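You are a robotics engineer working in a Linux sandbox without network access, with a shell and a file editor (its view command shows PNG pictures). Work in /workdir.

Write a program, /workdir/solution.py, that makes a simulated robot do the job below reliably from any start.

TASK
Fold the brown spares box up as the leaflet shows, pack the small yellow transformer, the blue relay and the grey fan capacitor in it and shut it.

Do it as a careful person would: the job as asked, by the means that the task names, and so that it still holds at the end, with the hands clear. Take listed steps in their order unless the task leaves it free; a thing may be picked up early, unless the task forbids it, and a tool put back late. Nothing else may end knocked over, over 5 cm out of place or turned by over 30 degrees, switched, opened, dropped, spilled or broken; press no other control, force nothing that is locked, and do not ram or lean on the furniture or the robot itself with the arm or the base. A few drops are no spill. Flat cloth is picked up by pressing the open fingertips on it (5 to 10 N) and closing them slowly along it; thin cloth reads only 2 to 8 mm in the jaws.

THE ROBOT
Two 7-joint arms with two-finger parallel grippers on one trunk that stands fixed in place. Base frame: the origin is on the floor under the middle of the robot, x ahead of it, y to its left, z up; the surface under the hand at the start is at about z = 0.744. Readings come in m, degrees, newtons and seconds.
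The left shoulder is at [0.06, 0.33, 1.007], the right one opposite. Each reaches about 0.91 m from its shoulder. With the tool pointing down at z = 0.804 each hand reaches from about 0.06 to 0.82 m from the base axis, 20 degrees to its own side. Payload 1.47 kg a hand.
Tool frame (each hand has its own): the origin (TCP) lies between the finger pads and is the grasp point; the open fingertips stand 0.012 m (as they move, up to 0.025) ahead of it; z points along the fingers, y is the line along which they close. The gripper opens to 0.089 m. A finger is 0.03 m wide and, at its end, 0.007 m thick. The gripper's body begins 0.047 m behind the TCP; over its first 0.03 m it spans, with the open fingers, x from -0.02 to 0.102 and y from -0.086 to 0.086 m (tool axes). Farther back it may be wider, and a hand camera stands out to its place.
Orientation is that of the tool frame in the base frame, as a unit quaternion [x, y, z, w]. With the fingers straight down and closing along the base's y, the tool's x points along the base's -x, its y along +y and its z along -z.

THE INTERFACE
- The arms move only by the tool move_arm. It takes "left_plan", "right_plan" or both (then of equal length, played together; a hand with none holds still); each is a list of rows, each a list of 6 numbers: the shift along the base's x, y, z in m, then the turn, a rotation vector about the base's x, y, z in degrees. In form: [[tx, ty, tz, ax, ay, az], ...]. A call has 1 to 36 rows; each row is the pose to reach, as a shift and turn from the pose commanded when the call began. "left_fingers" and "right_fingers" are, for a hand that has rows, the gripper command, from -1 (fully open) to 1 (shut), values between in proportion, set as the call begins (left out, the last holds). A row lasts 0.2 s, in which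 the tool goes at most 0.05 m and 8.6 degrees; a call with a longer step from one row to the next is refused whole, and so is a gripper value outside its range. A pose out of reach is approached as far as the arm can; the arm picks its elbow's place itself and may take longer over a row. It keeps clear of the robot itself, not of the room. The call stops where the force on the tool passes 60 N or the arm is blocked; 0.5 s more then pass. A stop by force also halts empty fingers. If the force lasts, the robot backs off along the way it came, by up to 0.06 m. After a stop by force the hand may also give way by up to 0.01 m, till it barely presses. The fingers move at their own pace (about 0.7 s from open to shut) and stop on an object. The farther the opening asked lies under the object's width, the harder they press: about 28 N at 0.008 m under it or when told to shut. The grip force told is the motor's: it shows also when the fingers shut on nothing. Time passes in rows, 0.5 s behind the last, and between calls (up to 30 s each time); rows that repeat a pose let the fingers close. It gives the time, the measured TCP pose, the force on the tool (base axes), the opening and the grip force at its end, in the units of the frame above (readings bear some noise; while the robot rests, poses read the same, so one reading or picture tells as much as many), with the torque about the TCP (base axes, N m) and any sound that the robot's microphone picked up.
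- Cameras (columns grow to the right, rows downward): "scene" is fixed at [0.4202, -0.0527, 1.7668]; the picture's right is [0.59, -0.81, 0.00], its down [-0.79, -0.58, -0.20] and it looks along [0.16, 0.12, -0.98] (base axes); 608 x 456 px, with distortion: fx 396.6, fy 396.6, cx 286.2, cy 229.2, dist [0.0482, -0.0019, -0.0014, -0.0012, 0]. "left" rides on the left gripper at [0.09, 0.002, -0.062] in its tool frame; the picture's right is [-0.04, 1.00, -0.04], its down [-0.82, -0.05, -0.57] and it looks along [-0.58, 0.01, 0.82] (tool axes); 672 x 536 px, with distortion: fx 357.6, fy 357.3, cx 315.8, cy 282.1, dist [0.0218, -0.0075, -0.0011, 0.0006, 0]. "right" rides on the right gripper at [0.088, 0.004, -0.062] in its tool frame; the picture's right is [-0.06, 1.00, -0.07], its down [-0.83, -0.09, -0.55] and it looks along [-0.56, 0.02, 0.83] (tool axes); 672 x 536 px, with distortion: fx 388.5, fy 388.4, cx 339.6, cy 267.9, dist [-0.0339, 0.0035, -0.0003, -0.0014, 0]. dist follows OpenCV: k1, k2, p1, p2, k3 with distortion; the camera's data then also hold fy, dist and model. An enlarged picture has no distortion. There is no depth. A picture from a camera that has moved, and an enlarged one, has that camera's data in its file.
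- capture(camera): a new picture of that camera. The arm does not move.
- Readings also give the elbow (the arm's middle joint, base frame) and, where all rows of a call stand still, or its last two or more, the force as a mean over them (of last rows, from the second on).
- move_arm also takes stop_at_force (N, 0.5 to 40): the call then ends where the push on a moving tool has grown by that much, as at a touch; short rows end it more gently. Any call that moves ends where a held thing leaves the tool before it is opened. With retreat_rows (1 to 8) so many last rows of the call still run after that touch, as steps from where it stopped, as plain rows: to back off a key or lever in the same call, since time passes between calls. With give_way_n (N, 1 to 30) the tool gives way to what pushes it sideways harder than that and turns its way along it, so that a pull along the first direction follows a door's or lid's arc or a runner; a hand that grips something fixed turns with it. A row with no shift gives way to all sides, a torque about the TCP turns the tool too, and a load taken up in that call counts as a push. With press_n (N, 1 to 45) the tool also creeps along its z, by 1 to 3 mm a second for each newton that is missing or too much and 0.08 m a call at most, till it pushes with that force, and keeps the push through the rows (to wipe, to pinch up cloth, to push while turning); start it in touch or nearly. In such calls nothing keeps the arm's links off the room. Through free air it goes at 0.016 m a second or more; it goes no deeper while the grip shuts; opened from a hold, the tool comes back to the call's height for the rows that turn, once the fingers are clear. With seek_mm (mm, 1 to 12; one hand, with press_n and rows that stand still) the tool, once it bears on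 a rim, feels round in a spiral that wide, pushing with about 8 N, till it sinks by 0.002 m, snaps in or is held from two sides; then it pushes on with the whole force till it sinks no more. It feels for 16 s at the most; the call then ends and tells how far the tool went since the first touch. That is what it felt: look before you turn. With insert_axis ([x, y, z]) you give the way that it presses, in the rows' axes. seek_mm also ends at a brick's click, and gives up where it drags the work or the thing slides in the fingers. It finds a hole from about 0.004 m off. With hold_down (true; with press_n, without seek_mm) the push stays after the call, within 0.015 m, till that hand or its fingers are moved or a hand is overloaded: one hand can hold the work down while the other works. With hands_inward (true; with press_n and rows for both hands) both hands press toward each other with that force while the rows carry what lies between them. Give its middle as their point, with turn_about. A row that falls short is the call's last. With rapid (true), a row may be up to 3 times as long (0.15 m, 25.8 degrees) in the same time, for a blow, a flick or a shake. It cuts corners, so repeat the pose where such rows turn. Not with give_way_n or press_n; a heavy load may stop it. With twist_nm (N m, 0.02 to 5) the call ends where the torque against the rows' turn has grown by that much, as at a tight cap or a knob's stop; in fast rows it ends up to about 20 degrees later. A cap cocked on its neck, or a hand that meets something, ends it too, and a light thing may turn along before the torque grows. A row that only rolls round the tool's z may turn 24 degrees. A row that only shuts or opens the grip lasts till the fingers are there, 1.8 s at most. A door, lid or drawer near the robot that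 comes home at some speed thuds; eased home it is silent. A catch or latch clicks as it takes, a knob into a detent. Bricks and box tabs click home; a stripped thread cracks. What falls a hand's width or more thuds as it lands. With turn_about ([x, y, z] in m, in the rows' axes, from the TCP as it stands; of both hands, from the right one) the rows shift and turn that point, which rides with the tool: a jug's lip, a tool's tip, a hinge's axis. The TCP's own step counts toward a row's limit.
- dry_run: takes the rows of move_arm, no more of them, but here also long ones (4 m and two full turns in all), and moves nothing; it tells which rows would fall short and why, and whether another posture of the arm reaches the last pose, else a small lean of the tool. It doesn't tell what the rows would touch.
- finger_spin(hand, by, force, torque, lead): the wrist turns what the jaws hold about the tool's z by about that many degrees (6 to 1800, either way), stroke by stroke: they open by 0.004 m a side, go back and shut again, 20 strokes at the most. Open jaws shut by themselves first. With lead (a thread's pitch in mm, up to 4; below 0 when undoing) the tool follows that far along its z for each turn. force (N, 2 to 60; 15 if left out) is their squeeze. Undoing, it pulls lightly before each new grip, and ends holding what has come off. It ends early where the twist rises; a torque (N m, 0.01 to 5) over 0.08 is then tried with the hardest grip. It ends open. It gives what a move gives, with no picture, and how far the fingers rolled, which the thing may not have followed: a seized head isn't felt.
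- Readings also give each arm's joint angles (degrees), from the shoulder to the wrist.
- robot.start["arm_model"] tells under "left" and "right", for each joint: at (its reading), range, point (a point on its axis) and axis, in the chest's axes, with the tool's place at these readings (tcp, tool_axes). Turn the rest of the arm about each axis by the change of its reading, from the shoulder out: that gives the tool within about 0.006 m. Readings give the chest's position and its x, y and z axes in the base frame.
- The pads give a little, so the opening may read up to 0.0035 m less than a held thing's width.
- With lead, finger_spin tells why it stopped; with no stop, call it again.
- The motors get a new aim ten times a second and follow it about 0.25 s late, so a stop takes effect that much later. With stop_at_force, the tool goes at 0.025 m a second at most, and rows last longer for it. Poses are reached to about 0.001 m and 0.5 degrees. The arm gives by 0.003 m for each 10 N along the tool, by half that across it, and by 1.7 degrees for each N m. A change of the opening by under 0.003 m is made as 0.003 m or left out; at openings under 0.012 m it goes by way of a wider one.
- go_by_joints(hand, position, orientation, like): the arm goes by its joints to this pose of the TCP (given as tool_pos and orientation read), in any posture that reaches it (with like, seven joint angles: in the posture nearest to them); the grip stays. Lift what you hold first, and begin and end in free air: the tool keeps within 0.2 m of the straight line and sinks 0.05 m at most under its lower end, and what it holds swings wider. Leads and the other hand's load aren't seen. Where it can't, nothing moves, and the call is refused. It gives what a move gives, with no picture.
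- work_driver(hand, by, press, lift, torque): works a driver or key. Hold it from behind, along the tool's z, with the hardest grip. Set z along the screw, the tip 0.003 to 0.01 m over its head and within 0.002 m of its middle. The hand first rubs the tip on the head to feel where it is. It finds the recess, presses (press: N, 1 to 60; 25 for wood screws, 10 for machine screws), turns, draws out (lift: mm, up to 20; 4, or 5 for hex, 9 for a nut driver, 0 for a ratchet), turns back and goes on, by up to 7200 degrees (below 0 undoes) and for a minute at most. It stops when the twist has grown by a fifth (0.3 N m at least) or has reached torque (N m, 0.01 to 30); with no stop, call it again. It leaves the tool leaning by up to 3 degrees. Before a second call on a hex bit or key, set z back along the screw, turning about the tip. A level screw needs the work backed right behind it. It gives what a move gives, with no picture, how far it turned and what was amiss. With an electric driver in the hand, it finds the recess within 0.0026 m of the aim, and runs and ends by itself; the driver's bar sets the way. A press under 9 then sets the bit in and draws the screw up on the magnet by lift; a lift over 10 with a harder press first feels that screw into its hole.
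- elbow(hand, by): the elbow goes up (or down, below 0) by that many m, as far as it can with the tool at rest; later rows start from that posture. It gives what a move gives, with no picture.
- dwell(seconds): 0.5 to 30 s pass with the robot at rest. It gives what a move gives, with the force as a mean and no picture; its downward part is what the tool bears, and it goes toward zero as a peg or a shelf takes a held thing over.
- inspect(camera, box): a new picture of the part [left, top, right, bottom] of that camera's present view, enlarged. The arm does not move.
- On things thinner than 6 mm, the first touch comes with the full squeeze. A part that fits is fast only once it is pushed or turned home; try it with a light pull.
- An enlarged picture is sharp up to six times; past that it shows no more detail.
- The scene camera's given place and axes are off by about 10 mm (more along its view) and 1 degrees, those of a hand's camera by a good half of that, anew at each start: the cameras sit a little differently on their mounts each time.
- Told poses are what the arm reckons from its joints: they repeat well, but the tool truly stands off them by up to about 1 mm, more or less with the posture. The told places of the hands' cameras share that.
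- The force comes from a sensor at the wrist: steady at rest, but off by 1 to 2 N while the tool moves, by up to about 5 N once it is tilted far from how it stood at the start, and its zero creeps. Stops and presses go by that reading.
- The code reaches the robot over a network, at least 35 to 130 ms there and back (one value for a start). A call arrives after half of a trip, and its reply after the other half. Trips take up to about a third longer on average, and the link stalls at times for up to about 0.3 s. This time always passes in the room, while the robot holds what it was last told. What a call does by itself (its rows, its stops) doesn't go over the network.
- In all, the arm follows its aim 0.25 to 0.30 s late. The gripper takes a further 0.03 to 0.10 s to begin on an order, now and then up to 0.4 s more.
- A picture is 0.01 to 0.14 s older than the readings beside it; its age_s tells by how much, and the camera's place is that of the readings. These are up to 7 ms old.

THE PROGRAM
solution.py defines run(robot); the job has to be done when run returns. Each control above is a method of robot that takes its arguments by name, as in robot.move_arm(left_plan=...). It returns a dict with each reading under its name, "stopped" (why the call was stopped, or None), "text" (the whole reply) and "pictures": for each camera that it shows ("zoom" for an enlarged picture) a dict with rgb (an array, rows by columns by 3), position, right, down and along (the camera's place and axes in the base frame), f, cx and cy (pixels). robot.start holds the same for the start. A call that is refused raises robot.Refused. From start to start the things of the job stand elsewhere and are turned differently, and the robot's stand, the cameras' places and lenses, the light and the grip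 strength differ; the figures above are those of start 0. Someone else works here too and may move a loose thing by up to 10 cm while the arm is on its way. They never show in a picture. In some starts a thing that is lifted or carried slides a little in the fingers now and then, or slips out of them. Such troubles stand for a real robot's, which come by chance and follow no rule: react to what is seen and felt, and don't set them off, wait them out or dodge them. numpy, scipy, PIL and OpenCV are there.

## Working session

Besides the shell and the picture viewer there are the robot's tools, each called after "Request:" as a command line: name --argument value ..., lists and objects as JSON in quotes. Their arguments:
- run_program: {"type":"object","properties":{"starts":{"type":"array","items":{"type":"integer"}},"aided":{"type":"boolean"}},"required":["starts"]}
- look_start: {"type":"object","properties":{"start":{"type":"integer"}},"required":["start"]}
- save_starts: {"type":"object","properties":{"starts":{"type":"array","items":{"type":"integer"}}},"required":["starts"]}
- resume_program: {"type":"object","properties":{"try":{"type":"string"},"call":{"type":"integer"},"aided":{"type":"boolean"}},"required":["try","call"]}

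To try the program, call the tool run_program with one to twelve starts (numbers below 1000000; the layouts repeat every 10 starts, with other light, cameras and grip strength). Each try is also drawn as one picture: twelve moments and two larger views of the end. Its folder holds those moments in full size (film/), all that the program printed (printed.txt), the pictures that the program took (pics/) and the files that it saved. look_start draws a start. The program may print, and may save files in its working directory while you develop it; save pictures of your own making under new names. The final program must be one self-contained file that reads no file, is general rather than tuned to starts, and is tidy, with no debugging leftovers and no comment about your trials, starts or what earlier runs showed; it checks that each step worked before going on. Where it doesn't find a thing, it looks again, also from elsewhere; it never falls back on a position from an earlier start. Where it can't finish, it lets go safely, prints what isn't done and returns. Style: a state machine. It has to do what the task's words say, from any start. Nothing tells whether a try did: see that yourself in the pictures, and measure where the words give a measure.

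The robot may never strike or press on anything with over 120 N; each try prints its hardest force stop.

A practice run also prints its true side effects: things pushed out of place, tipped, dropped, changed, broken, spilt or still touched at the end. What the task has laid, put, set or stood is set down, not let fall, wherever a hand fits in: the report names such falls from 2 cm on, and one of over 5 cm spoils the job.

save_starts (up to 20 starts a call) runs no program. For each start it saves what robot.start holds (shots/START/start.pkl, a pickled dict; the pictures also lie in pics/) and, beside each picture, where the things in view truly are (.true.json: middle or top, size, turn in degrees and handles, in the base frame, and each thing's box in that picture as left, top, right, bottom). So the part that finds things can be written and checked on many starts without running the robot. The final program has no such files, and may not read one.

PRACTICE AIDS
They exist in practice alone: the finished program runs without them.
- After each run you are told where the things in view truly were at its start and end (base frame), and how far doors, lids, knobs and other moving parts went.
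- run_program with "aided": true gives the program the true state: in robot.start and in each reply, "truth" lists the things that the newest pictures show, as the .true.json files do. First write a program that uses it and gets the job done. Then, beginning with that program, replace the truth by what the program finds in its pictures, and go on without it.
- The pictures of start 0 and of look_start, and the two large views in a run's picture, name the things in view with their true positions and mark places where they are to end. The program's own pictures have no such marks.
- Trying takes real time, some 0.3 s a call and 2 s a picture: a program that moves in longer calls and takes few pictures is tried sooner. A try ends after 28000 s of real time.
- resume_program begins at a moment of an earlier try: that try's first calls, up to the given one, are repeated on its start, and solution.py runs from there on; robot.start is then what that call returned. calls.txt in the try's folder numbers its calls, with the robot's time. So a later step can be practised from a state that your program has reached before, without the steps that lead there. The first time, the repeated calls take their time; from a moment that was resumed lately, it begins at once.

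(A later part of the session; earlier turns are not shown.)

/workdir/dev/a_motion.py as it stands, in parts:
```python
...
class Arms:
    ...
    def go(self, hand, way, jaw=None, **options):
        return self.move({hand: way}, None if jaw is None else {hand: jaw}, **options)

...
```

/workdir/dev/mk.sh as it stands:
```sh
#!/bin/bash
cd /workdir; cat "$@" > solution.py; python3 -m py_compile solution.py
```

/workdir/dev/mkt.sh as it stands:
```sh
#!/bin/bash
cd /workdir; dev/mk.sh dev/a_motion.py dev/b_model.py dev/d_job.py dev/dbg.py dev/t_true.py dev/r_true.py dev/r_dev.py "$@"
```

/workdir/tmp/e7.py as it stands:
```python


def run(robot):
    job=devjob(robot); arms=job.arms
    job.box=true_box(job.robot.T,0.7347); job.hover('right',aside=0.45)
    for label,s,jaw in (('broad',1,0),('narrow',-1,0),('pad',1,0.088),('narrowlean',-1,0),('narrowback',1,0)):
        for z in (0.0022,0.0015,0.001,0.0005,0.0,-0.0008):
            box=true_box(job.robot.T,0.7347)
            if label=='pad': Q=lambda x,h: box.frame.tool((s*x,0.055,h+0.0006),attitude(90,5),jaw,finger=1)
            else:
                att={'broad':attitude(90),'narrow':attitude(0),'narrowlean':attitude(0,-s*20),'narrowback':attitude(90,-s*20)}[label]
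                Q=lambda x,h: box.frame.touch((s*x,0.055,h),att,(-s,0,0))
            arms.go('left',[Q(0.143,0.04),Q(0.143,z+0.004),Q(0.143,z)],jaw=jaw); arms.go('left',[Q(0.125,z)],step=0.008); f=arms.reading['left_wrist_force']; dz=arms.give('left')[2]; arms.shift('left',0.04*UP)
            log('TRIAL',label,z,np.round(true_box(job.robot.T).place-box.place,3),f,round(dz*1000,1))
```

```bash
cd /workdir; python3 - <<'EOF'
s=open('/workdir/tmp/e7.py').read()
s=s.replace("arms.go('left',[Q(0.143,0.04),Q(0.143,z+0.004),Q(0.143,z)],jaw=jaw)","arms.go('left',[Q(0.143,0.05),Q(0.143,0.02)],jaw=jaw); arms.go('left',[Q(0.143,z)],step=0.003)")
s=s.replace("(('broad',1,0),('narrow',-1,0),('pad',1,0.088),('narrowlean',-1,0),('narrowback',1,0))","(('pad',1,0.088),('narrow',-1,0),('broadlean',1,0),('narrowlean',-1,0),('broad',1,0))").replace("narrowback","broadlean")
open('/workdir/tmp/e7.py','w').write(s)
EOF
dev/mkt.sh tmp/e7.py
```

```text
(no output)
```

Request:
resume_program --try "043_start3" --call 86 --aided true

```text
start 3: the program crashed; ended at 287 s after 98 calls; force stops 0; side effects: none; picture: runs/046_start3/film.png
truly, at the start (base frame, m): brown spares box middle [0.619, 0.263, 0.736], turned -31.0 degrees; small yellow transformer middle [0.651, -0.126, 0.746], turned 137.0 degrees; brown spares box inside top [0.619, 0.264, 0.738], turned -31.0 degrees; blue relay middle [0.805, -0.038, 0.746], turned 37.0 degrees; grey fan capacitor middle [0.724, -0.069, 0.745], turned -47.0 degrees; brown spares box left front ear middle [0.471, 0.233, 0.736], turned to -0.0 degrees (shut 90.0, open 0.0); brown spares box inner wall middle [0.538, 0.13, 0.736], turned to 0.0 degrees (shut 90.0, open 0.0); brown spares box wall top middle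 [0.552, 0.153, 0.736], turned to -0.0 degrees (shut 90.0, open 0.0); brown spares box front wall middle [0.566, 0.177, 0.736], turned to -0.0 degrees (shut 90.0, open 0.0); brown spares box left side middle [0.524, 0.32, 0.736], turned to -0.0 degrees (shut 90.0, open 0.0); brown spares box right front ear middle [0.66, 0.118, 0.736], turned to -0.0 degrees (shut 90.0, open 0.0); brown spares box left back ear middle [0.576, 0.406, 0.736], turned to 0.0 degrees (shut 90.0, open 0.0); brown spares box right side middle [0.713, 0.206, 0.736], turned to 0.0 degrees (shut 90.0, open 0.0); brown spares box back wall middle [0.671, 0.349, 0.736], turned to -0.0 degrees (shut 90.0, open 0.0); brown spares box right back ear middle [0.765, 0.291, 0.736], turned to 0.0 degrees (shut 90.0, open 0.0)
truly, at the end (base frame, m): brown spares box middle [0.687, 0.221, 0.737], turned -31.0 degrees; brown spares box inside top [0.688, 0.223, 0.738], turned -31.0 degrees; blue relay middle [0.593, -0.287, 0.746], turned 2.0 degrees; grey fan capacitor middle [0.597, -0.363, 0.745], turned -88.0 degrees; brown spares box back wall middle [0.739, 0.308, 0.737], turned to -0.0 degrees (shut 90.0, open 0.0); brown spares box right back ear middle [0.833, 0.25, 0.737], turned to 0.0 degrees (shut 90.0, open 0.0); brown spares box right side middle [0.782, 0.164, 0.737], turned to -0.0 degrees (shut 90.0, open 0.0); brown spares box lid middle [0.789, 0.389, 0.737], turned to 0.0 degrees (shut 90.0, open 0.0); brown spares box left back ear middle [0.645, 0.364, 0.737], turned to 0.0 degrees (shut 90.0, open 0.0); brown spares box left side middle [0.593, 0.279, 0.737], turned to -0.0 degrees (shut 90.0, open 0.0); brown spares box front wall middle [0.635, 0.135, 0.737], turned to -0.0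 degrees (shut 90.0, open 0.0); brown spares box right lid wing middle [0.876, 0.34, 0.737], turned to 0.0 degrees (shut 90.0, open 0.0); brown spares box right front ear middle [0.728, 0.076, 0.737], turned to 0.0 degrees (shut 90.0, open 0.0); brown spares box wall top middle [0.62, 0.112, 0.737], turned to 0.0 degrees (shut 90.0, open 0.0); brown spares box left lid wing middle [0.705, 0.444, 0.737], turned to 0.0 degrees (shut 90.0, open 0.0); brown spares box left front ear middle [0.539, 0.191, 0.737], turned to 0.0 degrees (shut 90.0, open 0.0)
truly, parts that move: brown spares box left front ear turns from 90 (shut) to 0 (open) degrees: -0 at the start, -0 to -0 on the way, 0 at the end; brown spares box inner wall turns from 90 (shut) to 0 (open) degrees: 0 at the start, 0 to 0 on the way, 0 at the end; brown spares box wall top turns from 90 (shut) to 0 (open) degrees: -0 at the start, -0 to -0 on the way, 0 at the end; brown spares box front wall turns from 90 (shut) to 0 (open) degrees: -0 at the start, -0 to -0 on the way, -0 at the end; brown spares box left side turns from 90 (shut) to 0 (open) degrees: -0 at the start, -0 to -0 on the way, -0 at the end; brown spares box right front ear turns from 90 (shut) to 0 (open) degrees: -0 at the start, -0 to -0 on the way, 0 at the end; brown spares box left back ear turns from 90 (shut) to 0 (open) degrees: 0 at the start, 0 to 0 on the way, 0 at the end; brown spares box right side turns from 90 (shut) to 0 (open) degrees: 0 at the start, 0 to 0 on the way, -0 at the end
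Traceback (most recent call last):
  File "solution.py", line 1084, in run
    arms.go('left',[Q(0.143,0.05),Q(0.143,0.02)],jaw=jaw); arms.go('left',[Q(0.143,z)],step=0.003); arms.go('left',[Q(0.125,z)],step=0.008); f=arms.reading['left_wrist_force']; dz=arms.give('left')[2]; arms.shift('left',0.04*UP)
    ~~~~~~~^^^^^^^^^^^^^^^^^^^^^^^^^^^^^^^^^^^^^^^^^^^^^^
  File "solution.py", line 176, in go
    return self.move({hand: way}, None if jaw is None else {hand: jaw}, **options)
           ~~~~~~~~~^^^^^^^^^^^^^^^^^^^^^^^^^^^^^^^^^^^^^^^^^^^^^^^^^^^^^^^^^^^^^^
  File "solution.py", line 161, in move
    raise Trouble("a pose is out of reach")
<run_path>.Trouble: a pose is out of reach
```

```bash
cd /workdir && grep TRIAL runs/046*/log.txt
```

```text
TRIAL pad 0.0022 [-0.001  0.     0.   ] [0.4, -0.2, 0.6] 0.9
TRIAL pad 0.0015 [-0.001  0.001  0.   ] [0.8, -0.5, 1.6] 1.3
TRIAL pad 0.001 [-0.002  0.002  0.   ] [0.8, -0.7, 1.3] 1.8
TRIAL pad 0.0005 [-0.003  0.001  0.   ] [1.2, -0.8, 1.8] 1.9
TRIAL pad 0.0 [-0.006  0.004  0.   ] [1.3, -1.1, 1.5] 2.5
TRIAL pad -0.0008 [-0.01   0.006  0.   ] [1.9, -1.5, 2.6] 0.3
TRIAL narrow 0.0022 [ 0.008 -0.005  0.   ] [-0.3, 0.2, -0.2] -0.2
TRIAL narrow 0.0015 [ 0.009 -0.005  0.   ] [0.0, 0.1, -0.3] 0.0
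TRIAL narrow 0.001 [ 0.008 -0.005  0.   ] [-0.4, 0.2, 0.2] 0.3
TRIAL narrow 0.0005 [ 0.008 -0.005  0.   ] [-0.2, 0.3, -0.4] 0.0
TRIAL narrow 0.0 [ 0.008 -0.005  0.   ] [0.0, 0.1, -0.1] 0.3
TRIAL narrow -0.0008 [ 0.007 -0.005  0.   ] [-2.2, 1.2, 3.5] 1.0
TRIAL broadlean 0.0022 [0. 0. 0.] [-0.2, 0.1, -0.1] 0.2
TRIAL broadlean 0.0015 [0. 0. 0.] [-0.1, 0.0, 1.1] 1.0
TRIAL broadlean 0.001 [0. 0. 0.] [0.6, -0.7, 1.6] 1.6
TRIAL broadlean 0.0005 [0. 0. 0.] [0.9, -0.3, 1.6] 2.0
TRIAL broadlean 0.0 [0. 0. 0.] [1.5, -0.6, 2.4] 2.3
TRIAL broadlean -0.0008 [-0.001  0.001  0.   ] [1.5, -0.4, 2.4] 3.4
TRIAL narrowlean 0.0022 [ 0.001 -0.001  0.   ] [-1.4, 1.3, 2.3] 0.8
TRIAL narrowlean 0.0015 [ 0.009 -0.005  0.   ] [-0.3, 0.4, -0.2] 0.4
TRIAL narrowlean 0.001 [ 0.009 -0.005  0.   ] [-0.8, 1.0, 0.9] 0.2
TRIAL narrowlean 0.0005 [ 0.008 -0.005  0.   ] [-2.1, 1.1, 2.9] 0.7
TRIAL narrowlean 0.0 [ 0.009 -0.005  0.   ] [-1.5, 1.3, 2.1] 1.2
TRIAL narrowlean -0.0008 [ 0.008 -0.006  0.   ] [-1.3, 2.1, 2.7] 1.2
```

```bash
cd /workdir; ls dev; ls | head -80; wc -l dev/*.py
```

```text
a_motion.py
b.sh
b_model.py
brief.sh
calls.py
d_job.py
dbg.py
e1.py
e2.py
e2b.py
e3.py
e4.py
e5.py
e6.py
edges0.py
fold.py
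fold_v1.py
joints.py
last.sh
ld.py
lib0.py
mk.sh
mkt.sh
mont.py
motion.py
r_dev.py
r_true.py
resume.py
s.py
shutlog.py
t_true.py
vis0.py
__pycache__
dev
pics
runs
shots
solution.py
start0
tmp
   204 dev/a_motion.py
    85 dev/b_model.py
     7 dev/calls.py
   645 dev/d_job.py
    76 dev/dbg.py
    21 dev/e1.py
     9 dev/e2.py
    11 dev/e2b.py
    17 dev/e3.py
    11 dev/e4.py
     8 dev/e5.py
     9 dev/e6.py
    21 dev/edges0.py
   369 dev/fold.py
   369 dev/fold_v1.py
    10 dev/joints.py
    11 dev/ld.py
    75 dev/lib0.py
    11 dev/mont.py
   125 dev/motion.py
    30 dev/r_dev.py
     3 dev/r_true.py
    22 dev/resume.py
    20 dev/s.py
    14 dev/shutlog.py
    28 dev/t_true.py
    24 dev/vis0.py
  2235 total
```

```bash
cd /workdir/dev; cat a_motion.py b_model.py
```

```text
"""Folds the spares box, packs the three parts in it and shuts it.

The box is tracked by fitting a jointed model of the blank to edges in the hand cameras' pictures.
Each state of the job looks first, acts only on what is still undone, and names the next state.
"""
import re
from collections import Counter
from typing import NamedTuple

import cv2
import numpy as np
from scipy.optimize import least_squares
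from scipy.spatial.transform import Rotation

HANDS = ("left", "right")
SIDE = {"left": -1, "right": 1}
OTHER = {"left": "right", "right": "left"}
SHOULDER = {"left": np.array([0.06, 0.33, 1.007]), "right": np.array([0.06, -0.33, 1.007])}
ELBOW_UP = [0, 5, 0, 120, 0, 65, 0]
JAW_MAX = 0.0889
FINGERTIP = np.array([0.015, 0.0065])  # half the size of the shut fingers' end
UPRIGHT = np.diag([1.0, -1.0, -1.0])
UP = np.array([0.0, 0.0, 1.0])
DOWN = -UP


# ---------------------------------------------------------------- geometry

def turn(axis, degrees):
    c, s = np.cos(np.radians(degrees)), np.sin(np.radians(degrees))
    shift = "xyz".index(axis)
    return np.roll([[1, 0, 0], [0, c, -s], [0, s, c]], (shift, shift), (0, 1))


def attitude(camera, to_x=0.0, to_y=0.0):
    """Fingers down, camera at the azimuth `camera`, wrist leaning towards +x and +y."""
    return turn("y", to_x) @ turn("x", -to_y) @ turn("z", camera) @ UPRIGHT


def sweep(first, last, step):
    return np.linspace(first, last, int(np.ceil(abs(last - first) / step)) + 1)


def wrapped(degrees, period=360):
    return (degrees + period / 2) % period - period / 2


def moved(pose, by):
    return pose[0] + by, pose[1]


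def tip_ahead(opening):
    """How far the fingertips stand ahead of the TCP."""
    return np.sqrt(0.055 ** 2 - (0.0355 - (JAW_MAX - opening) / 2) ** 2) - 0.030


def spare_reach(hand, pose):
    """How much the arm could still stretch at this pose."""
    p, r = pose
    to_shoulder = SHOULDER[hand] - (p - 0.247 * r[:, 2])
    along = to_shoulder @ r[:, 2]
    return 0.649 - np.hypot(along, np.linalg.norm(to_shoulder - along * r[:, 2]) - 0.076)


class Frame:
    """A place and axes in the base frame. Its methods take points and attitudes in its own axes."""

    def __init__(self, origin, axes):
        self.origin, self.axes = np.array(origin, float), axes

    @property
    def yaw(self):
        return np.degrees(np.arctan2(self.axes[1, 0], self.axes[0, 0]))

    def point(self, p):
        return self.origin + np.array(p) @ self.axes.T

    def local(self, p):
        return (np.array(p) - self.origin) @ self.axes

    def child(self, offset, rotation):
        return Frame(self.point(offset), self.axes @ rotation)

    def tool(self, point, att, jaw=0.0, finger=0):
        """Tool pose with the middle of the fingertips, or the edge of pad `finger` (+-1), at a point."""
        r = self.axes @ att
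        return self.point(point) - r @ [0, finger * jaw / 2, tip_ahead(jaw)], r

    def touch(self, point, att, push):
        """Tool pose in which the leading edge of the shut fingers, pushing along `push`, is at a point."""
        lead = np.clip(5 * (np.array(push) @ att)[:2], -1, 1) * FINGERTIP
        return self.tool(np.array(point) - att[:, :2] @ lead, att)

    def bear(self, point, att, push):
        """Like touch, but the middle of the fingertips stays over the point while they roll."""
        rise = np.abs(np.array(push) @ att)[:2] @ FINGERTIP
        return self.tool(np.array(point) - rise * np.array(push), att)


class Trouble(Exception):
    """A step did not go as planned."""


# ---------------------------------------------------------------- arms

class Arms:
    """Moves the hands through absolute poses (position, rotation matrix)."""

    def __init__(self, robot):
        self.robot = robot
        self.reading = robot.start
        self.aim = {hand: self.pose(hand) for hand in HANDS}

    def pose(self, hand):
        return (np.array(self.reading[hand + "_tool_pos"]),
                Rotation.from_quat(self.reading[hand + "_orientation"]).as_matrix())

    def opening(self, hand):
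        return self.reading[hand + "_gripper_width"]

    def fingertips(self, hand):
        p, r = self.pose(hand)
        return p + r[:, 2] * tip_ahead(self.opening(hand))

    def give(self, hand):
        """How far the load on a hand has pushed it off its aim."""
        return self.pose(hand)[0] - self.aim[hand][0]

    def _rows(self, ways, step, angle):
        rows = {hand: [self.aim[hand]] for hand in ways}
        for i in range(max(map(len, ways.values()))):
            legs = {}
            for hand, way in ways.items():
                (p0, r0), (p1, r1) = rows[hand][-1], way[min(i, len(way) - 1)]
                legs[hand] = p0, r0, p1 - p0, Rotation.from_matrix(r1 @ r0.T).as_rotvec()
            count = int(np.ceil(max(max(np.linalg.norm(d) / step, np.degrees(np.linalg.norm(v)) / angle, 1)
                                    for _, _, d, v in legs.values()) - 1e-6))
            for hand, (p0, r0, d, v) in legs.items():
                rows[hand] += [(p0 + d * k / count, Rotation.from_rotvec(v * k / count).as_matrix() @ r0)
                               for k in range(1, count + 1)]
        return {hand: poses[1:] for hand, poses in rows.items()}

    def move(self, ways, jaws=None, step=0.04, angle=8.0, carrying=False, **options):
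        """Leads each hand through its poses. Tells whether an asked-for touch ended the move."""
        rows = self._rows(ways, step, angle)
        for hand, opening in (jaws or {}).items():
            options[hand + "_fingers"] = float(np.clip(1 - 2 * opening / JAW_MAX, -1, 1))
        while all(rows.values()):
            plans = {}
            for hand, poses in rows.items():
                p0, r0 = self.aim[hand]
                plans[hand + "_plan"] = [
                    np.r_[p - p0, Rotation.from_matrix(r @ r0.T).as_rotvec(degrees=True)].tolist()
                    for p, r in poses[:36]]
            self.reading = self.robot.move_arm(**plans, **options)
            why = self.reading["stopped"]
            for hand, poses in rows.items():
                self.aim[hand] = self.pose(hand) if why else poses[:36][-1]
            if "out of reach" in self.reading["text"] and max(np.linalg.norm(self.give(hand)) for hand in rows) > 0.01:
                self.aim.update({hand: self.pose(hand) for hand in rows})
                raise Trouble("a pose is out of reach")
            if not why:
                rows = {hand: poses[36:] for hand, poses in rows.items()}
            elif "left the tool" in why and not carrying:
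                # Empty fingers that come off the card are reported as a lost load.
                done = int(re.search(r"row (\d+)", why).group(1)) - 1
                rows = self._rows({hand: poses[min(done, len(poses) - 1):] for hand, poses in rows.items()},
                                  step, angle)
            elif "as was asked" in why:
                return True
            else:
                raise Trouble(why)
        return False

    def go(self, hand, way, jaw=None, **options):
        return self.move({hand: way}, None if jaw is None else {hand: jaw}, **options)

    def approach(self, hand, way, **options):
        """A move on which the hand should meet nothing."""
        if self.go(hand, way, stop_at_force=6, **options):
            raise Trouble(f"the {hand} hand met something on its way")

    def shift(self, hand, by, **options):
        return self.go(hand, [moved(self.aim[hand], by)], **options)

    def set_jaw(self, hand, opening):
        self.go(hand, [self.aim[hand]] * 2, jaw=opening)

    def let_go(self, hand, jaw, back):
        self.set_jaw(hand, jaw)
        self.shift(hand, -back * self.aim[hand][1][:, 2])

    def straighten(self, hand):
        """Brings a drifted elbow back over the arm; the hand must be in free air."""
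        if abs(self.reading[hand + "_joint angles"][2]) > 20:
            p, r = self.aim[hand]
            try:
                self.reading = self.robot.go_by_joints(
                    hand=hand, position=p.tolist(), orientation=Rotation.from_matrix(r).as_quat().tolist(),
                    like=ELBOW_UP)
            except self.robot.Refused:
                return
            if self.reading["stopped"]:
                self.aim[hand] = self.pose(hand)


# ---------------------------------------------------------------- the box and the parts

CARD = 0.003
HALF_X, HALF_Y = 0.0865, 0.0765  # the base, between its creases; +y is towards the lid
LID_LENGTH = 0.1423
WALL_HEIGHT = 0.0515
EDGE_ON = turn("x", 90)  # in a panel's axes: fingers astride it, pointing at its crease


class Panel(NamedTuple):
    """A panel of the blank. Its x runs along its crease, y away from it, z out of its inner face."""
    parent: str
    crease: np.ndarray
    heading: np.ndarray
    outline: np.ndarray


def blank_panels():
    """The cutting pattern, given in mm."""
    def mirrored(*half):
        return list(half) + [(-x, y) for x, y in half[::-1]]

    pattern = {
        "base": (None, (0, 0), 0, mirrored((86.5, -76.5), (86.5, 76.5))),
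        "front": ("base", (0, -76.5), 180, mirrored((88.2, 0), (88.2, 49))),
        "top": ("front", (0, 49), 0, mirrored((84.5, 0), (84.5, 6.5))),
        "inner": ("top", (0, 6.5), 0, mirrored((84.5, 0), (81, 45.5))),
        "back": ("base", (0, 76.5), 0, mirrored((86.3, 0), (86.3, 48.2))),
        "lid": ("back", (0, 48.2), 0, mirrored((82.5, 0), (82.5, 142.3))),
        "flap": ("lid", (0, 142.3), 0, mirrored((77, 0), (65, 38.5))),
    }
    front_ear = ((3.2, 0), (3.2, 60.2), (36.5, 60.2), (47, 40.2), (47, 0))
    back_ear = ((3.2, 0), (3.2, 55.2), (36, 55.2), (46, 35.2), (46, 0))
    wing = ((6.3, 0), (13, 15), (27, 27), (49, 39.5), (119.3, 39.5), (134.8, 0))
    for name, s in SIDE.items():
        side = name + " side"
        pattern[side] = ("base", (s * 86.5, 0), -90 * s, mirrored((73.3, 0), (73.3, 48.5)))
        pattern[name + " front ear"] = (side, (s * 73.3, 0), -90 * s, [(-s * x, y) for x, y in front_ear])
        pattern[name + " back ear"] = (side, (-s * 73.3, 0), 90 * s, [(s * x, y) for x, y in back_ear])
        pattern[name + " wing"] = ("lid", (s * 82, 0), -90 * s, [(-s * x, y) for x, y in wing])
    return {name: Panel(parent, np.r_[crease, 0] / 1000, turn("z", heading), np.array(outline) / 1000)
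            for name, (parent, crease, heading, outline) in pattern.items()}


PANELS = blank_panels()


class Box:
    """Where the box stands (x, y, yaw, table height) and how far each crease is folded.

    The angle of "inner" is the whole curl of the inner wall against the front wall; the narrow
    wall top between them takes its share of that.
    """

    def __init__(self, place, table, angle=None):
        self.place, self.table = np.array(place, float), table
        self.angle = dict(angle or dict.fromkeys(PANELS, 0.0))
        self.frame = Frame((*self.place[:2], table), turn("z", self.place[2]))

    def at(self, place):
        return Box(place, self.table, self.angle)

    def bent(self, angles):
        return Box(self.place, self.table, {**self.angle, **angles})

    def panel(self, name):
        if name == "base":
            return self.frame.child((0, 0, CARD / 2), np.eye(3))
        top = np.interp(self.angle["inner"], [0, 92, 179], [0, 74, 84])
        angle = {"top": top, "inner": self.angle["inner"] - top}.get(name, self.angle[name])
        panel = PANELS[name]
        return self.panel(panel.parent).child(panel.crease, panel.heading @ turn("x", angle))

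    def outside(self, name, x, y):
        """A point on a panel's outer face and the direction that folds it, in the box's axes."""
        panel = self.panel(name)
        return self.frame.local(panel.point((x, y, -CARD / 2))), panel.axes[:, 2] @ self.frame.axes


class Part(NamedTuple):
    """A part's body: the frame under its middle and its size. It is gripped along its y."""
    frame: Frame
    size: np.ndarray
```

```bash
cd /workdir/dev; sed -n 1,330p d_job.py
```

```text
# ---------------------------------------------------------------- the job

# Places of the box (x, y, yaw), reckoned from the table's front edge.
HALFWAY = (0.09, 0.04)
OVER_EDGE = (-0.01, 0.10, -90)
SIDEWAYS = (0.07, 0.08, 0)
PACKING = (0.11, 0.09, 0)
WING_PLACE = {"left": (0.13, 0.10, 72), "right": (0.09, 0.07, -90)}
WING_SWING = {"left": 72, "right": 30}
PARKING = [(x, y) for x in (0.09, 0.17) for y in (-0.44, -0.365, -0.29)]
CLEAR_OF_BOX = -0.26
BERTH = {"capacitor": (0.036, 0.005), "relay": (-0.034, 0.032), "transformer": (-0.034, -0.021)}

# Least angles at which the creases have to rest for the next step to work.
SIDE_UP, FRONT_EAR_IN, BACK_EAR_IN, WALL_RAISED, WING_IN, FLAP_IN = 85, 84, 88, 28, 91, 35
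SET = 0.65  # share of a further bend that a crease keeps
HOLD = 4  # seconds for a crease to take its set
VISITS = 10


class Job:
    def __init__(self, robot):
        self.robot = robot
        self.arms = Arms(robot)
        self.sight = Sight(robot)
        self.box = Box((0.6, 0.18, 0), 0.744)
        self.bench = None
        self.parts = {}
        self.packed = set()
        self.bends = {}
        self.loaded = False
        self.locked = False

    # -- looking

    def view_pose(self, hand, target, aside, height):
        x, y = np.clip(target[0] - 0.04, 0.46, 0.6), -SIDE[hand] * aside
        lean = np.clip(np.degrees(np.arctan2(x + 0.04 - target[0], height + 0.1)) - 25, -45, 0)
        return np.array([x, target[1] + y, self.box.table + height]), attitude(0, lean, np.clip(70 * y, -11, 11))

    def hover(self, *hands, aside=0.16):
        self.arms.move({hand: [self.view_pose(hand, self.box.place, aside, 0.24)] for hand in hands},
                       jaws=dict.fromkeys(hands, 0.0))
        for hand in hands:
            self.arms.straighten(hand)

    def glance(self, *creases):
        self.box = self.sight.track(self.box, [self.sight.shoot(hand) for hand in HANDS], creases)

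    def look(self, *creases):
        self.hover(*HANDS)
        self.glance(*creases)

    def on_bench(self, x, y, yaw):
        return np.r_[self.bench.point((x, y, 0))[:2], self.bench.yaw + yaw]

    def lies_at(self, place, within=0.009):
        off = self.box.place - self.on_bench(*place)
        return abs(off[0]) < within and abs(off[1]) < 3 * within and abs(wrapped(off[2])) < 500 * within

    # -- holding and sliding the box

    def press(self, spots, force):
        """Sets shut fingers down on the card; spots: hand -> (x, y, attitude) in the box's axes."""
        def at(*heights):
            return {hand: [self.box.frame.touch((x, y, z), att, DOWN) for z in heights]
                    for hand, (x, y, att) in spots.items()}
        self.arms.move(at(0.13, 0.06), jaws=dict.fromkeys(spots, 0.0))
        if self.arms.move(at(0.012), stop_at_force=6):
            raise Trouble("the fingers met something above the card")
        self.arms.move(at(0.007, CARD + 0.0005))
        self.arms.move(at(*[CARD + 0.0005] * 5), press_n=force, hold_down=True, insert_axis=DOWN.tolist())

    def hold(self, hand, x, y, att, force=15):
        self.press({hand: (x, y, att)}, force)
        before = self.box.place
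        self.glance()
        if np.hypot(*(self.box.place - before)[:2]) > 0.012:
            raise Trouble("the box moved before it was held")

    def release(self, *hands):
        aim = self.arms.aim
        self.arms.move({hand: [moved(aim[hand], 0.02 * UP)] * 2 for hand in hands}, step=0.008)
        aim.update({hand: self.arms.pose(hand) for hand in hands})
        self.arms.move({hand: [moved(aim[hand], 0.09 * UP)] for hand in hands})

    def drag(self, spots, goal):
        """Slides the box to a place with fingers pressed on the given spots."""
        start = self.box.place
        change = np.r_[goal[:2] - start[:2], wrapped(goal[2] - start[2])]
        lean = {"left": attitude(0, -10, 12), "right": attitude(0, -10, -20)}
        self.press({hand: (*spot, self.box.frame.axes.T @ lean[hand]) for hand, spot in spots.items()}, 10)
        frames = [self.box.at(start + change * [t * t if change[0] < 0 else t, t, t]).frame
                  for t in np.linspace(0, 1, 9)[1:]]
        self.arms.move({hand: [f.touch((*spot, CARD + 0.0005), f.axes.T @ lean[hand], DOWN) for f in frames]
                        for hand, spot in spots.items()}, step=0.015, press_n=10, insert_axis=DOWN.tolist())
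        self.release(*spots)

    # -- folding the tray

    def overbend(self, crease, first, wanted, most):
        """How far to bend a crease: further each time, by what it has sprung back too much."""
        more = (wanted - self.box.angle[crease]) / SET
        self.bends[crease] = min(most, self.bends[crease] + min(more, 15)) if crease in self.bends else first
        return self.bends[crease]

    def fold_side(self, hand):
        """Lifts the overhanging side from below and bends it over the base."""
        s, name = SIDE[hand], hand + " side"
        bend = self.overbend(name, 172, 93, 184)
        self.hold(OTHER[hand], -s * 0.01, 0.04, attitude(90, -s * 8))
        box, att = self.box, attitude(90 + 90 * s, s * 55)

        def pose(angle):
            spot, push = box.bent({name: angle}).outside(name, s * 0.045, np.interp(angle, [-10, 30], [0.043, 0.038]))
            return box.frame.touch(spot, att, push)

        def beside(x, z):
            return box.frame.touch((s * x, -0.045, z), att, UP)

        self.arms.go(hand, [beside(0.17, 0.1), beside(0.17, -0.006), beside(0.15, -0.008), beside(0.135, -0.008)])
        self.arms.go(hand, [pose(a) for a in sweep(-10, bend, 6)])
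        self.robot.dwell(seconds=HOLD)
        self.arms.go(hand, [pose(a) for a in sweep(bend, 50, 12)] + [beside(0.17, 0.1)])
        self.release(OTHER[hand])

    def fold_ears(self, hand, names):
        """Sweeps the ears in. That pushes their side outward, so it is set upright again."""
        s, side = SIDE[hand], hand + " side"
        self.hold(OTHER[hand], -s * 0.03, 0.035, attitude(90, -s * 14), 12)
        box, att = self.box.bent({side: 90}), attitude(90 - 90 * s, s * 8)

        def pose(name, angle):
            height = np.copysign(0.022, PANELS[name].outline[0, 0])
            spot, push = box.bent({name: angle}).outside(name, height, 0.038)
            return box.frame.bear(spot, att, push)

        def beside(x, z):
            return box.frame.touch((s * x, 0, z), att, (-s, 0, 0))

        for name in names:
            first = min(box.angle[name] - 22, 30)
            bend = self.overbend(name, 162 if "back" in name else 158, 94, 176)
            self.arms.go(hand, [moved(pose(name, first), 0.07 * UP), moved(pose(name, first), 0.035 * UP)])
            self.arms.approach(hand, [pose(name, first)])
            self.arms.go(hand, [pose(name, a) for a in sweep(first, bend, 10)])
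            self.robot.dwell(seconds=HOLD)
            self.arms.go(hand, [pose(name, a) for a in sweep(bend, 55, 15)] + [moved(pose(name, 55), 0.07 * UP)])
        self.arms.go(hand, [beside(0.125, 0.09), beside(0.125, 0.035), beside(0.1, 0.035)])
        self.arms.go(hand, [beside(0.08, 0.035)], step=0.003, stop_at_force=3)
        self.arms.go(hand, [beside(0.11, 0.035), beside(0.11, 0.1)])
        self.release(OTHER[hand])

    def raise_front(self):
        """Lifts the overhanging front wall by its end."""
        self.hold("left", 0.0, 0.035, attitude(90, -8))
        box, att = self.box, attitude(180, 60)

        def pose(angle, x=0.075):
            spot, _ = box.bent({"front": angle}).outside("front", -x, 0.036)
            return box.frame.touch(spot + 0.007 * DOWN, att, (0, 0.5, 1))

        above = box.frame.tool((0.14, -0.125, 0.1), att)
        self.arms.go("right", [above, pose(-15, 0.13), pose(-15)])
        self.arms.go("right", [pose(a) for a in sweep(-15, 96, 7)])
        self.robot.dwell(seconds=HOLD)
        self.arms.go("right", [pose(a) for a in sweep(92, 25, 12)] + [pose(25, 0.13), above])
        self.release("left")

    def roll_front(self):
        """Curls the inner wall over the front ears and squeezes it against the front wall."""
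        arms = self.arms
        self.hold("left", 0, 0.048, attitude(90, 0, 18))
        box = self.box

        def spot(front, curl, reach):
            return box.bent({"front": front, "inner": curl}).outside("inner", 0, reach)

        def nudge(front, curl, back=0.0, up=0.0):
            point, push = spot(front, curl, 0.03)
            return box.frame.touch(point + [0, -back, up], attitude(0, 0, -55 + curl / 3), push)

        def jaw(curl):
            return 0.0095 + 0.066 * np.cos(np.radians(max(curl, 90) / 2))

        def wrap(front, curl, back=0.0):
            point, push = spot(front, curl, 0.033)
            return box.frame.tool(point - back * push, attitude(0, 0, -min(45, 90 - curl / 2)), jaw(curl), finger=-1)

        arms.go("right", [nudge(25, 0, 0.035, 0.09), nudge(25, 0, 0.035), nudge(25, 0)])
        way = [nudge(a, np.interp(a, [50, 90], [0, 50])) for a in sweep(25, 90, 6)]
        way += [nudge(90, curl) for curl in sweep(55, 92, 6)]
        arms.go("right", way)
        self.robot.dwell(seconds=HOLD)
        arms.go("right", way[:4:-2] + [nudge(45, 30, 0.025)])
        arms.go("right", [arms.aim["right"]] * 2 + [wrap(45, 30, 0.035)], jaw=jaw(30))
        arms.go("right", [wrap(*a) for a in np.linspace((45, 30), (90, 65), 10)], step=0.01)
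        arms.go("right", [wrap(90, curl) for curl in sweep(65, 90, 5)])
        for curl in range(90, 181, 15):
            arms.go("right", [wrap(90, min(180, curl + 15))] * 3, jaw=jaw(curl), angle=4)
        arms.set_jaw("right", 0)
        self.release("left")
        for _ in range(3):
            if arms.opening("right") < 0.011:
                break
            arms.set_jaw("right", 0.03)
            arms.set_jaw("right", 0)
        self.robot.dwell(seconds=HOLD)
        squeezed = 0.006 < arms.opening("right") < 0.011
        arms.let_go("right", 0.06, 0.06)
        if not squeezed:
            raise Trouble("the inner wall did not come down against the front wall")

    def lock_tabs(self):
        """Presses the rolled wall down, so that its tabs click into their slots."""
        top = self.box.frame.tool((0, -0.070, WALL_HEIGHT), UPRIGHT)
        self.arms.go("right", [moved(top, 0.06 * UP), moved(top, 0.008 * UP)])
        self.locked = self.arms.go("right", [moved(top, 0.014 * DOWN)], step=0.002, stop_at_force=12)
        self.arms.go("right", [moved(top, 0.06 * UP)])

    def raise_back(self):
        """Lifts the back wall and the lid by the overhanging wing."""
        self.hold("right", 0.0, -0.005, attitude(0, 0, -8))
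        box, att = self.box, turn("z", 20) @ attitude(0, 0, 55)

        def pose(angle, out=0.0):
            spot, push = box.bent({"back": angle}).outside("lid", -0.106, 0.108)
            return box.frame.touch(spot + out * np.array([-0.35, 1, 0]), att, push)

        self.arms.go("left", [moved(pose(-4, 0.035), 0.1 * UP), moved(pose(-4, 0.035), 0.03 * UP)])
        self.arms.approach("left", [pose(-4, 0.035), pose(-4)])
        self.arms.go("left", [pose(a) for a in sweep(-4, 97, 4)])
        self.robot.dwell(seconds=HOLD)
        self.arms.go("left", [pose(a) for a in sweep(97, 30, 6)] + [pose(30, 0.1), moved(pose(30, 0.1), 0.14 * UP)])
        self.release("right")

    # -- folding the lid's panels

    def lid_grip(self, back=82, lid=8, depth=0.02):
        panel = self.box.bent({"back": back, "lid": lid}).panel("lid")
        return panel.tool((0, LID_LENGTH - depth, 0), EDGE_ON, CARD)

    def grip_card(self, hand):
        self.arms.set_jaw(hand, 0)
        if not 0.001 < self.arms.opening(hand) < 0.006:
            raise Trouble(f"the {hand} hand did not get hold of the card")

    def lid_way(self):
        """Poses of the hand that holds the lid, from where the lid rests to upright."""
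        return [self.lid_grip(*a) for a in np.linspace((self.box.angle["back"], self.box.angle["lid"]), (82, 8), 9)]

    def take_lid(self):
        rest = self.box.angle["back"], self.box.angle["lid"]
        self.hover("right", aside=0.34)
        outside = self.lid_grip(*rest, -0.06)
        self.arms.go("left", [moved(outside, 0.06 * UP), outside], jaw=0.05)
        self.arms.approach("left", [self.lid_grip(*rest)])
        self.grip_card("left")
        self.arms.go("left", self.lid_way())

    def carry(self, place):
        way = []
        for between in np.linspace(self.box.place, self.on_bench(*place), 16):
            self.box = self.box.at(between)
            way.append(self.lid_grip())
        self.arms.go("left", way, step=0.02, angle=6)

    def fold_wing(self, side):
        """Breaks the crease by turning the gripped wing, then pinches the wing towards the lid."""
        arms, s, name, swing = self.arms, SIDE[side], side + " wing", WING_SWING[side]
        gap = CARD + 0.0395 * np.sin(np.radians(self.overbend(name, 166, 97, 176)))
        self.carry(WING_PLACE[side])
        upright = self.box.bent({"back": 82, "lid": 8})
        crease = upright.bent({name: 0}).panel(name).child((-s * 0.082, 0, 0), np.eye(3))
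        att = EDGE_ON @ turn("z", 90 + 90 * s)
        held = arms.aim["left"]
        grip, away = (crease.tool((0, y, 0), att, CARD) for y in (0.01, 0.065))

        def about(pose, angle):
            return crease.origin + turn("z", angle) @ (pose[0] - crease.origin), turn("z", angle) @ pose[1]

        def twist(pose, first, last):
            shares = sweep(first, last, 0.07)
            arms.move({"left": [about(held, s * swing * t) for t in shares],
                       "right": [about(pose, s * (swing - 95) * t) for t in shares]})

        def pad(angle, reach=0.03):
            return crease.tool(turn("x", angle) @ (0, reach, -CARD / 2), att, 0.04, finger=-s)

        arms.go("right", [away], jaw=0.04)
        arms.approach("right", [grip])
        self.grip_card("right")
        twist(grip, 0, 1)
        self.robot.dwell(seconds=HOLD)
        twist(grip, 1, 0.55)
        arms.let_go("right", 0.04, 0.055)
        twist(away, 0.55, 0)
        arms.go("right", [pad(25, 0.05)] + [pad(a) for a in sweep(35, 135, 8)] + [pad(140, 0.033)])
        arms.set_jaw("right", 0.022)
        arms.go("right", [crease.tool((0, -0.04, (gap - CARD) / 2), att, gap)])
        arms.set_jaw("right", gap)
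        self.robot.dwell(seconds=HOLD)
        arms.let_go("right", JAW_MAX, 0.09)
        self.hover("right", aside=0.34)

    def fold_flap(self):
        """Creases the flap no further than needed: its spring is what keeps the lid shut."""
        def pose(angle, reach=0.01):
            return self.box.bent({"flap": angle}).panel("flap").tool((-0.02, reach, 0), EDGE_ON, CARD)

        now = self.box.angle["flap"]
        self.hover("right", aside=0.34)
        self.arms.go("left", [moved(pose(now, 0.06), 0.06 * UP), pose(now, 0.06)], jaw=0.05)
        self.arms.approach("left", [pose(now)])
        self.grip_card("left")
        self.arms.go("left", [pose(a) for a in sweep(now, 98, 6)])
        self.robot.dwell(seconds=HOLD)
        self.arms.go("left", [pose(a) for a in sweep(98, 55, 6)])
        self.arms.let_go("left", 0.05, 0.08)

    # -- handling the parts

    def find(self, name):
        """Looks for a part where it was last seen, then over the rest of the table."""
        places = [self.bench.point((0.14, y, 0)) for y in (-0.1, -0.33, 0.12)]
        for place in ([self.parts[name].frame.origin] if name in self.parts else []) + places:
            for _ in range(3):
                views = []
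```

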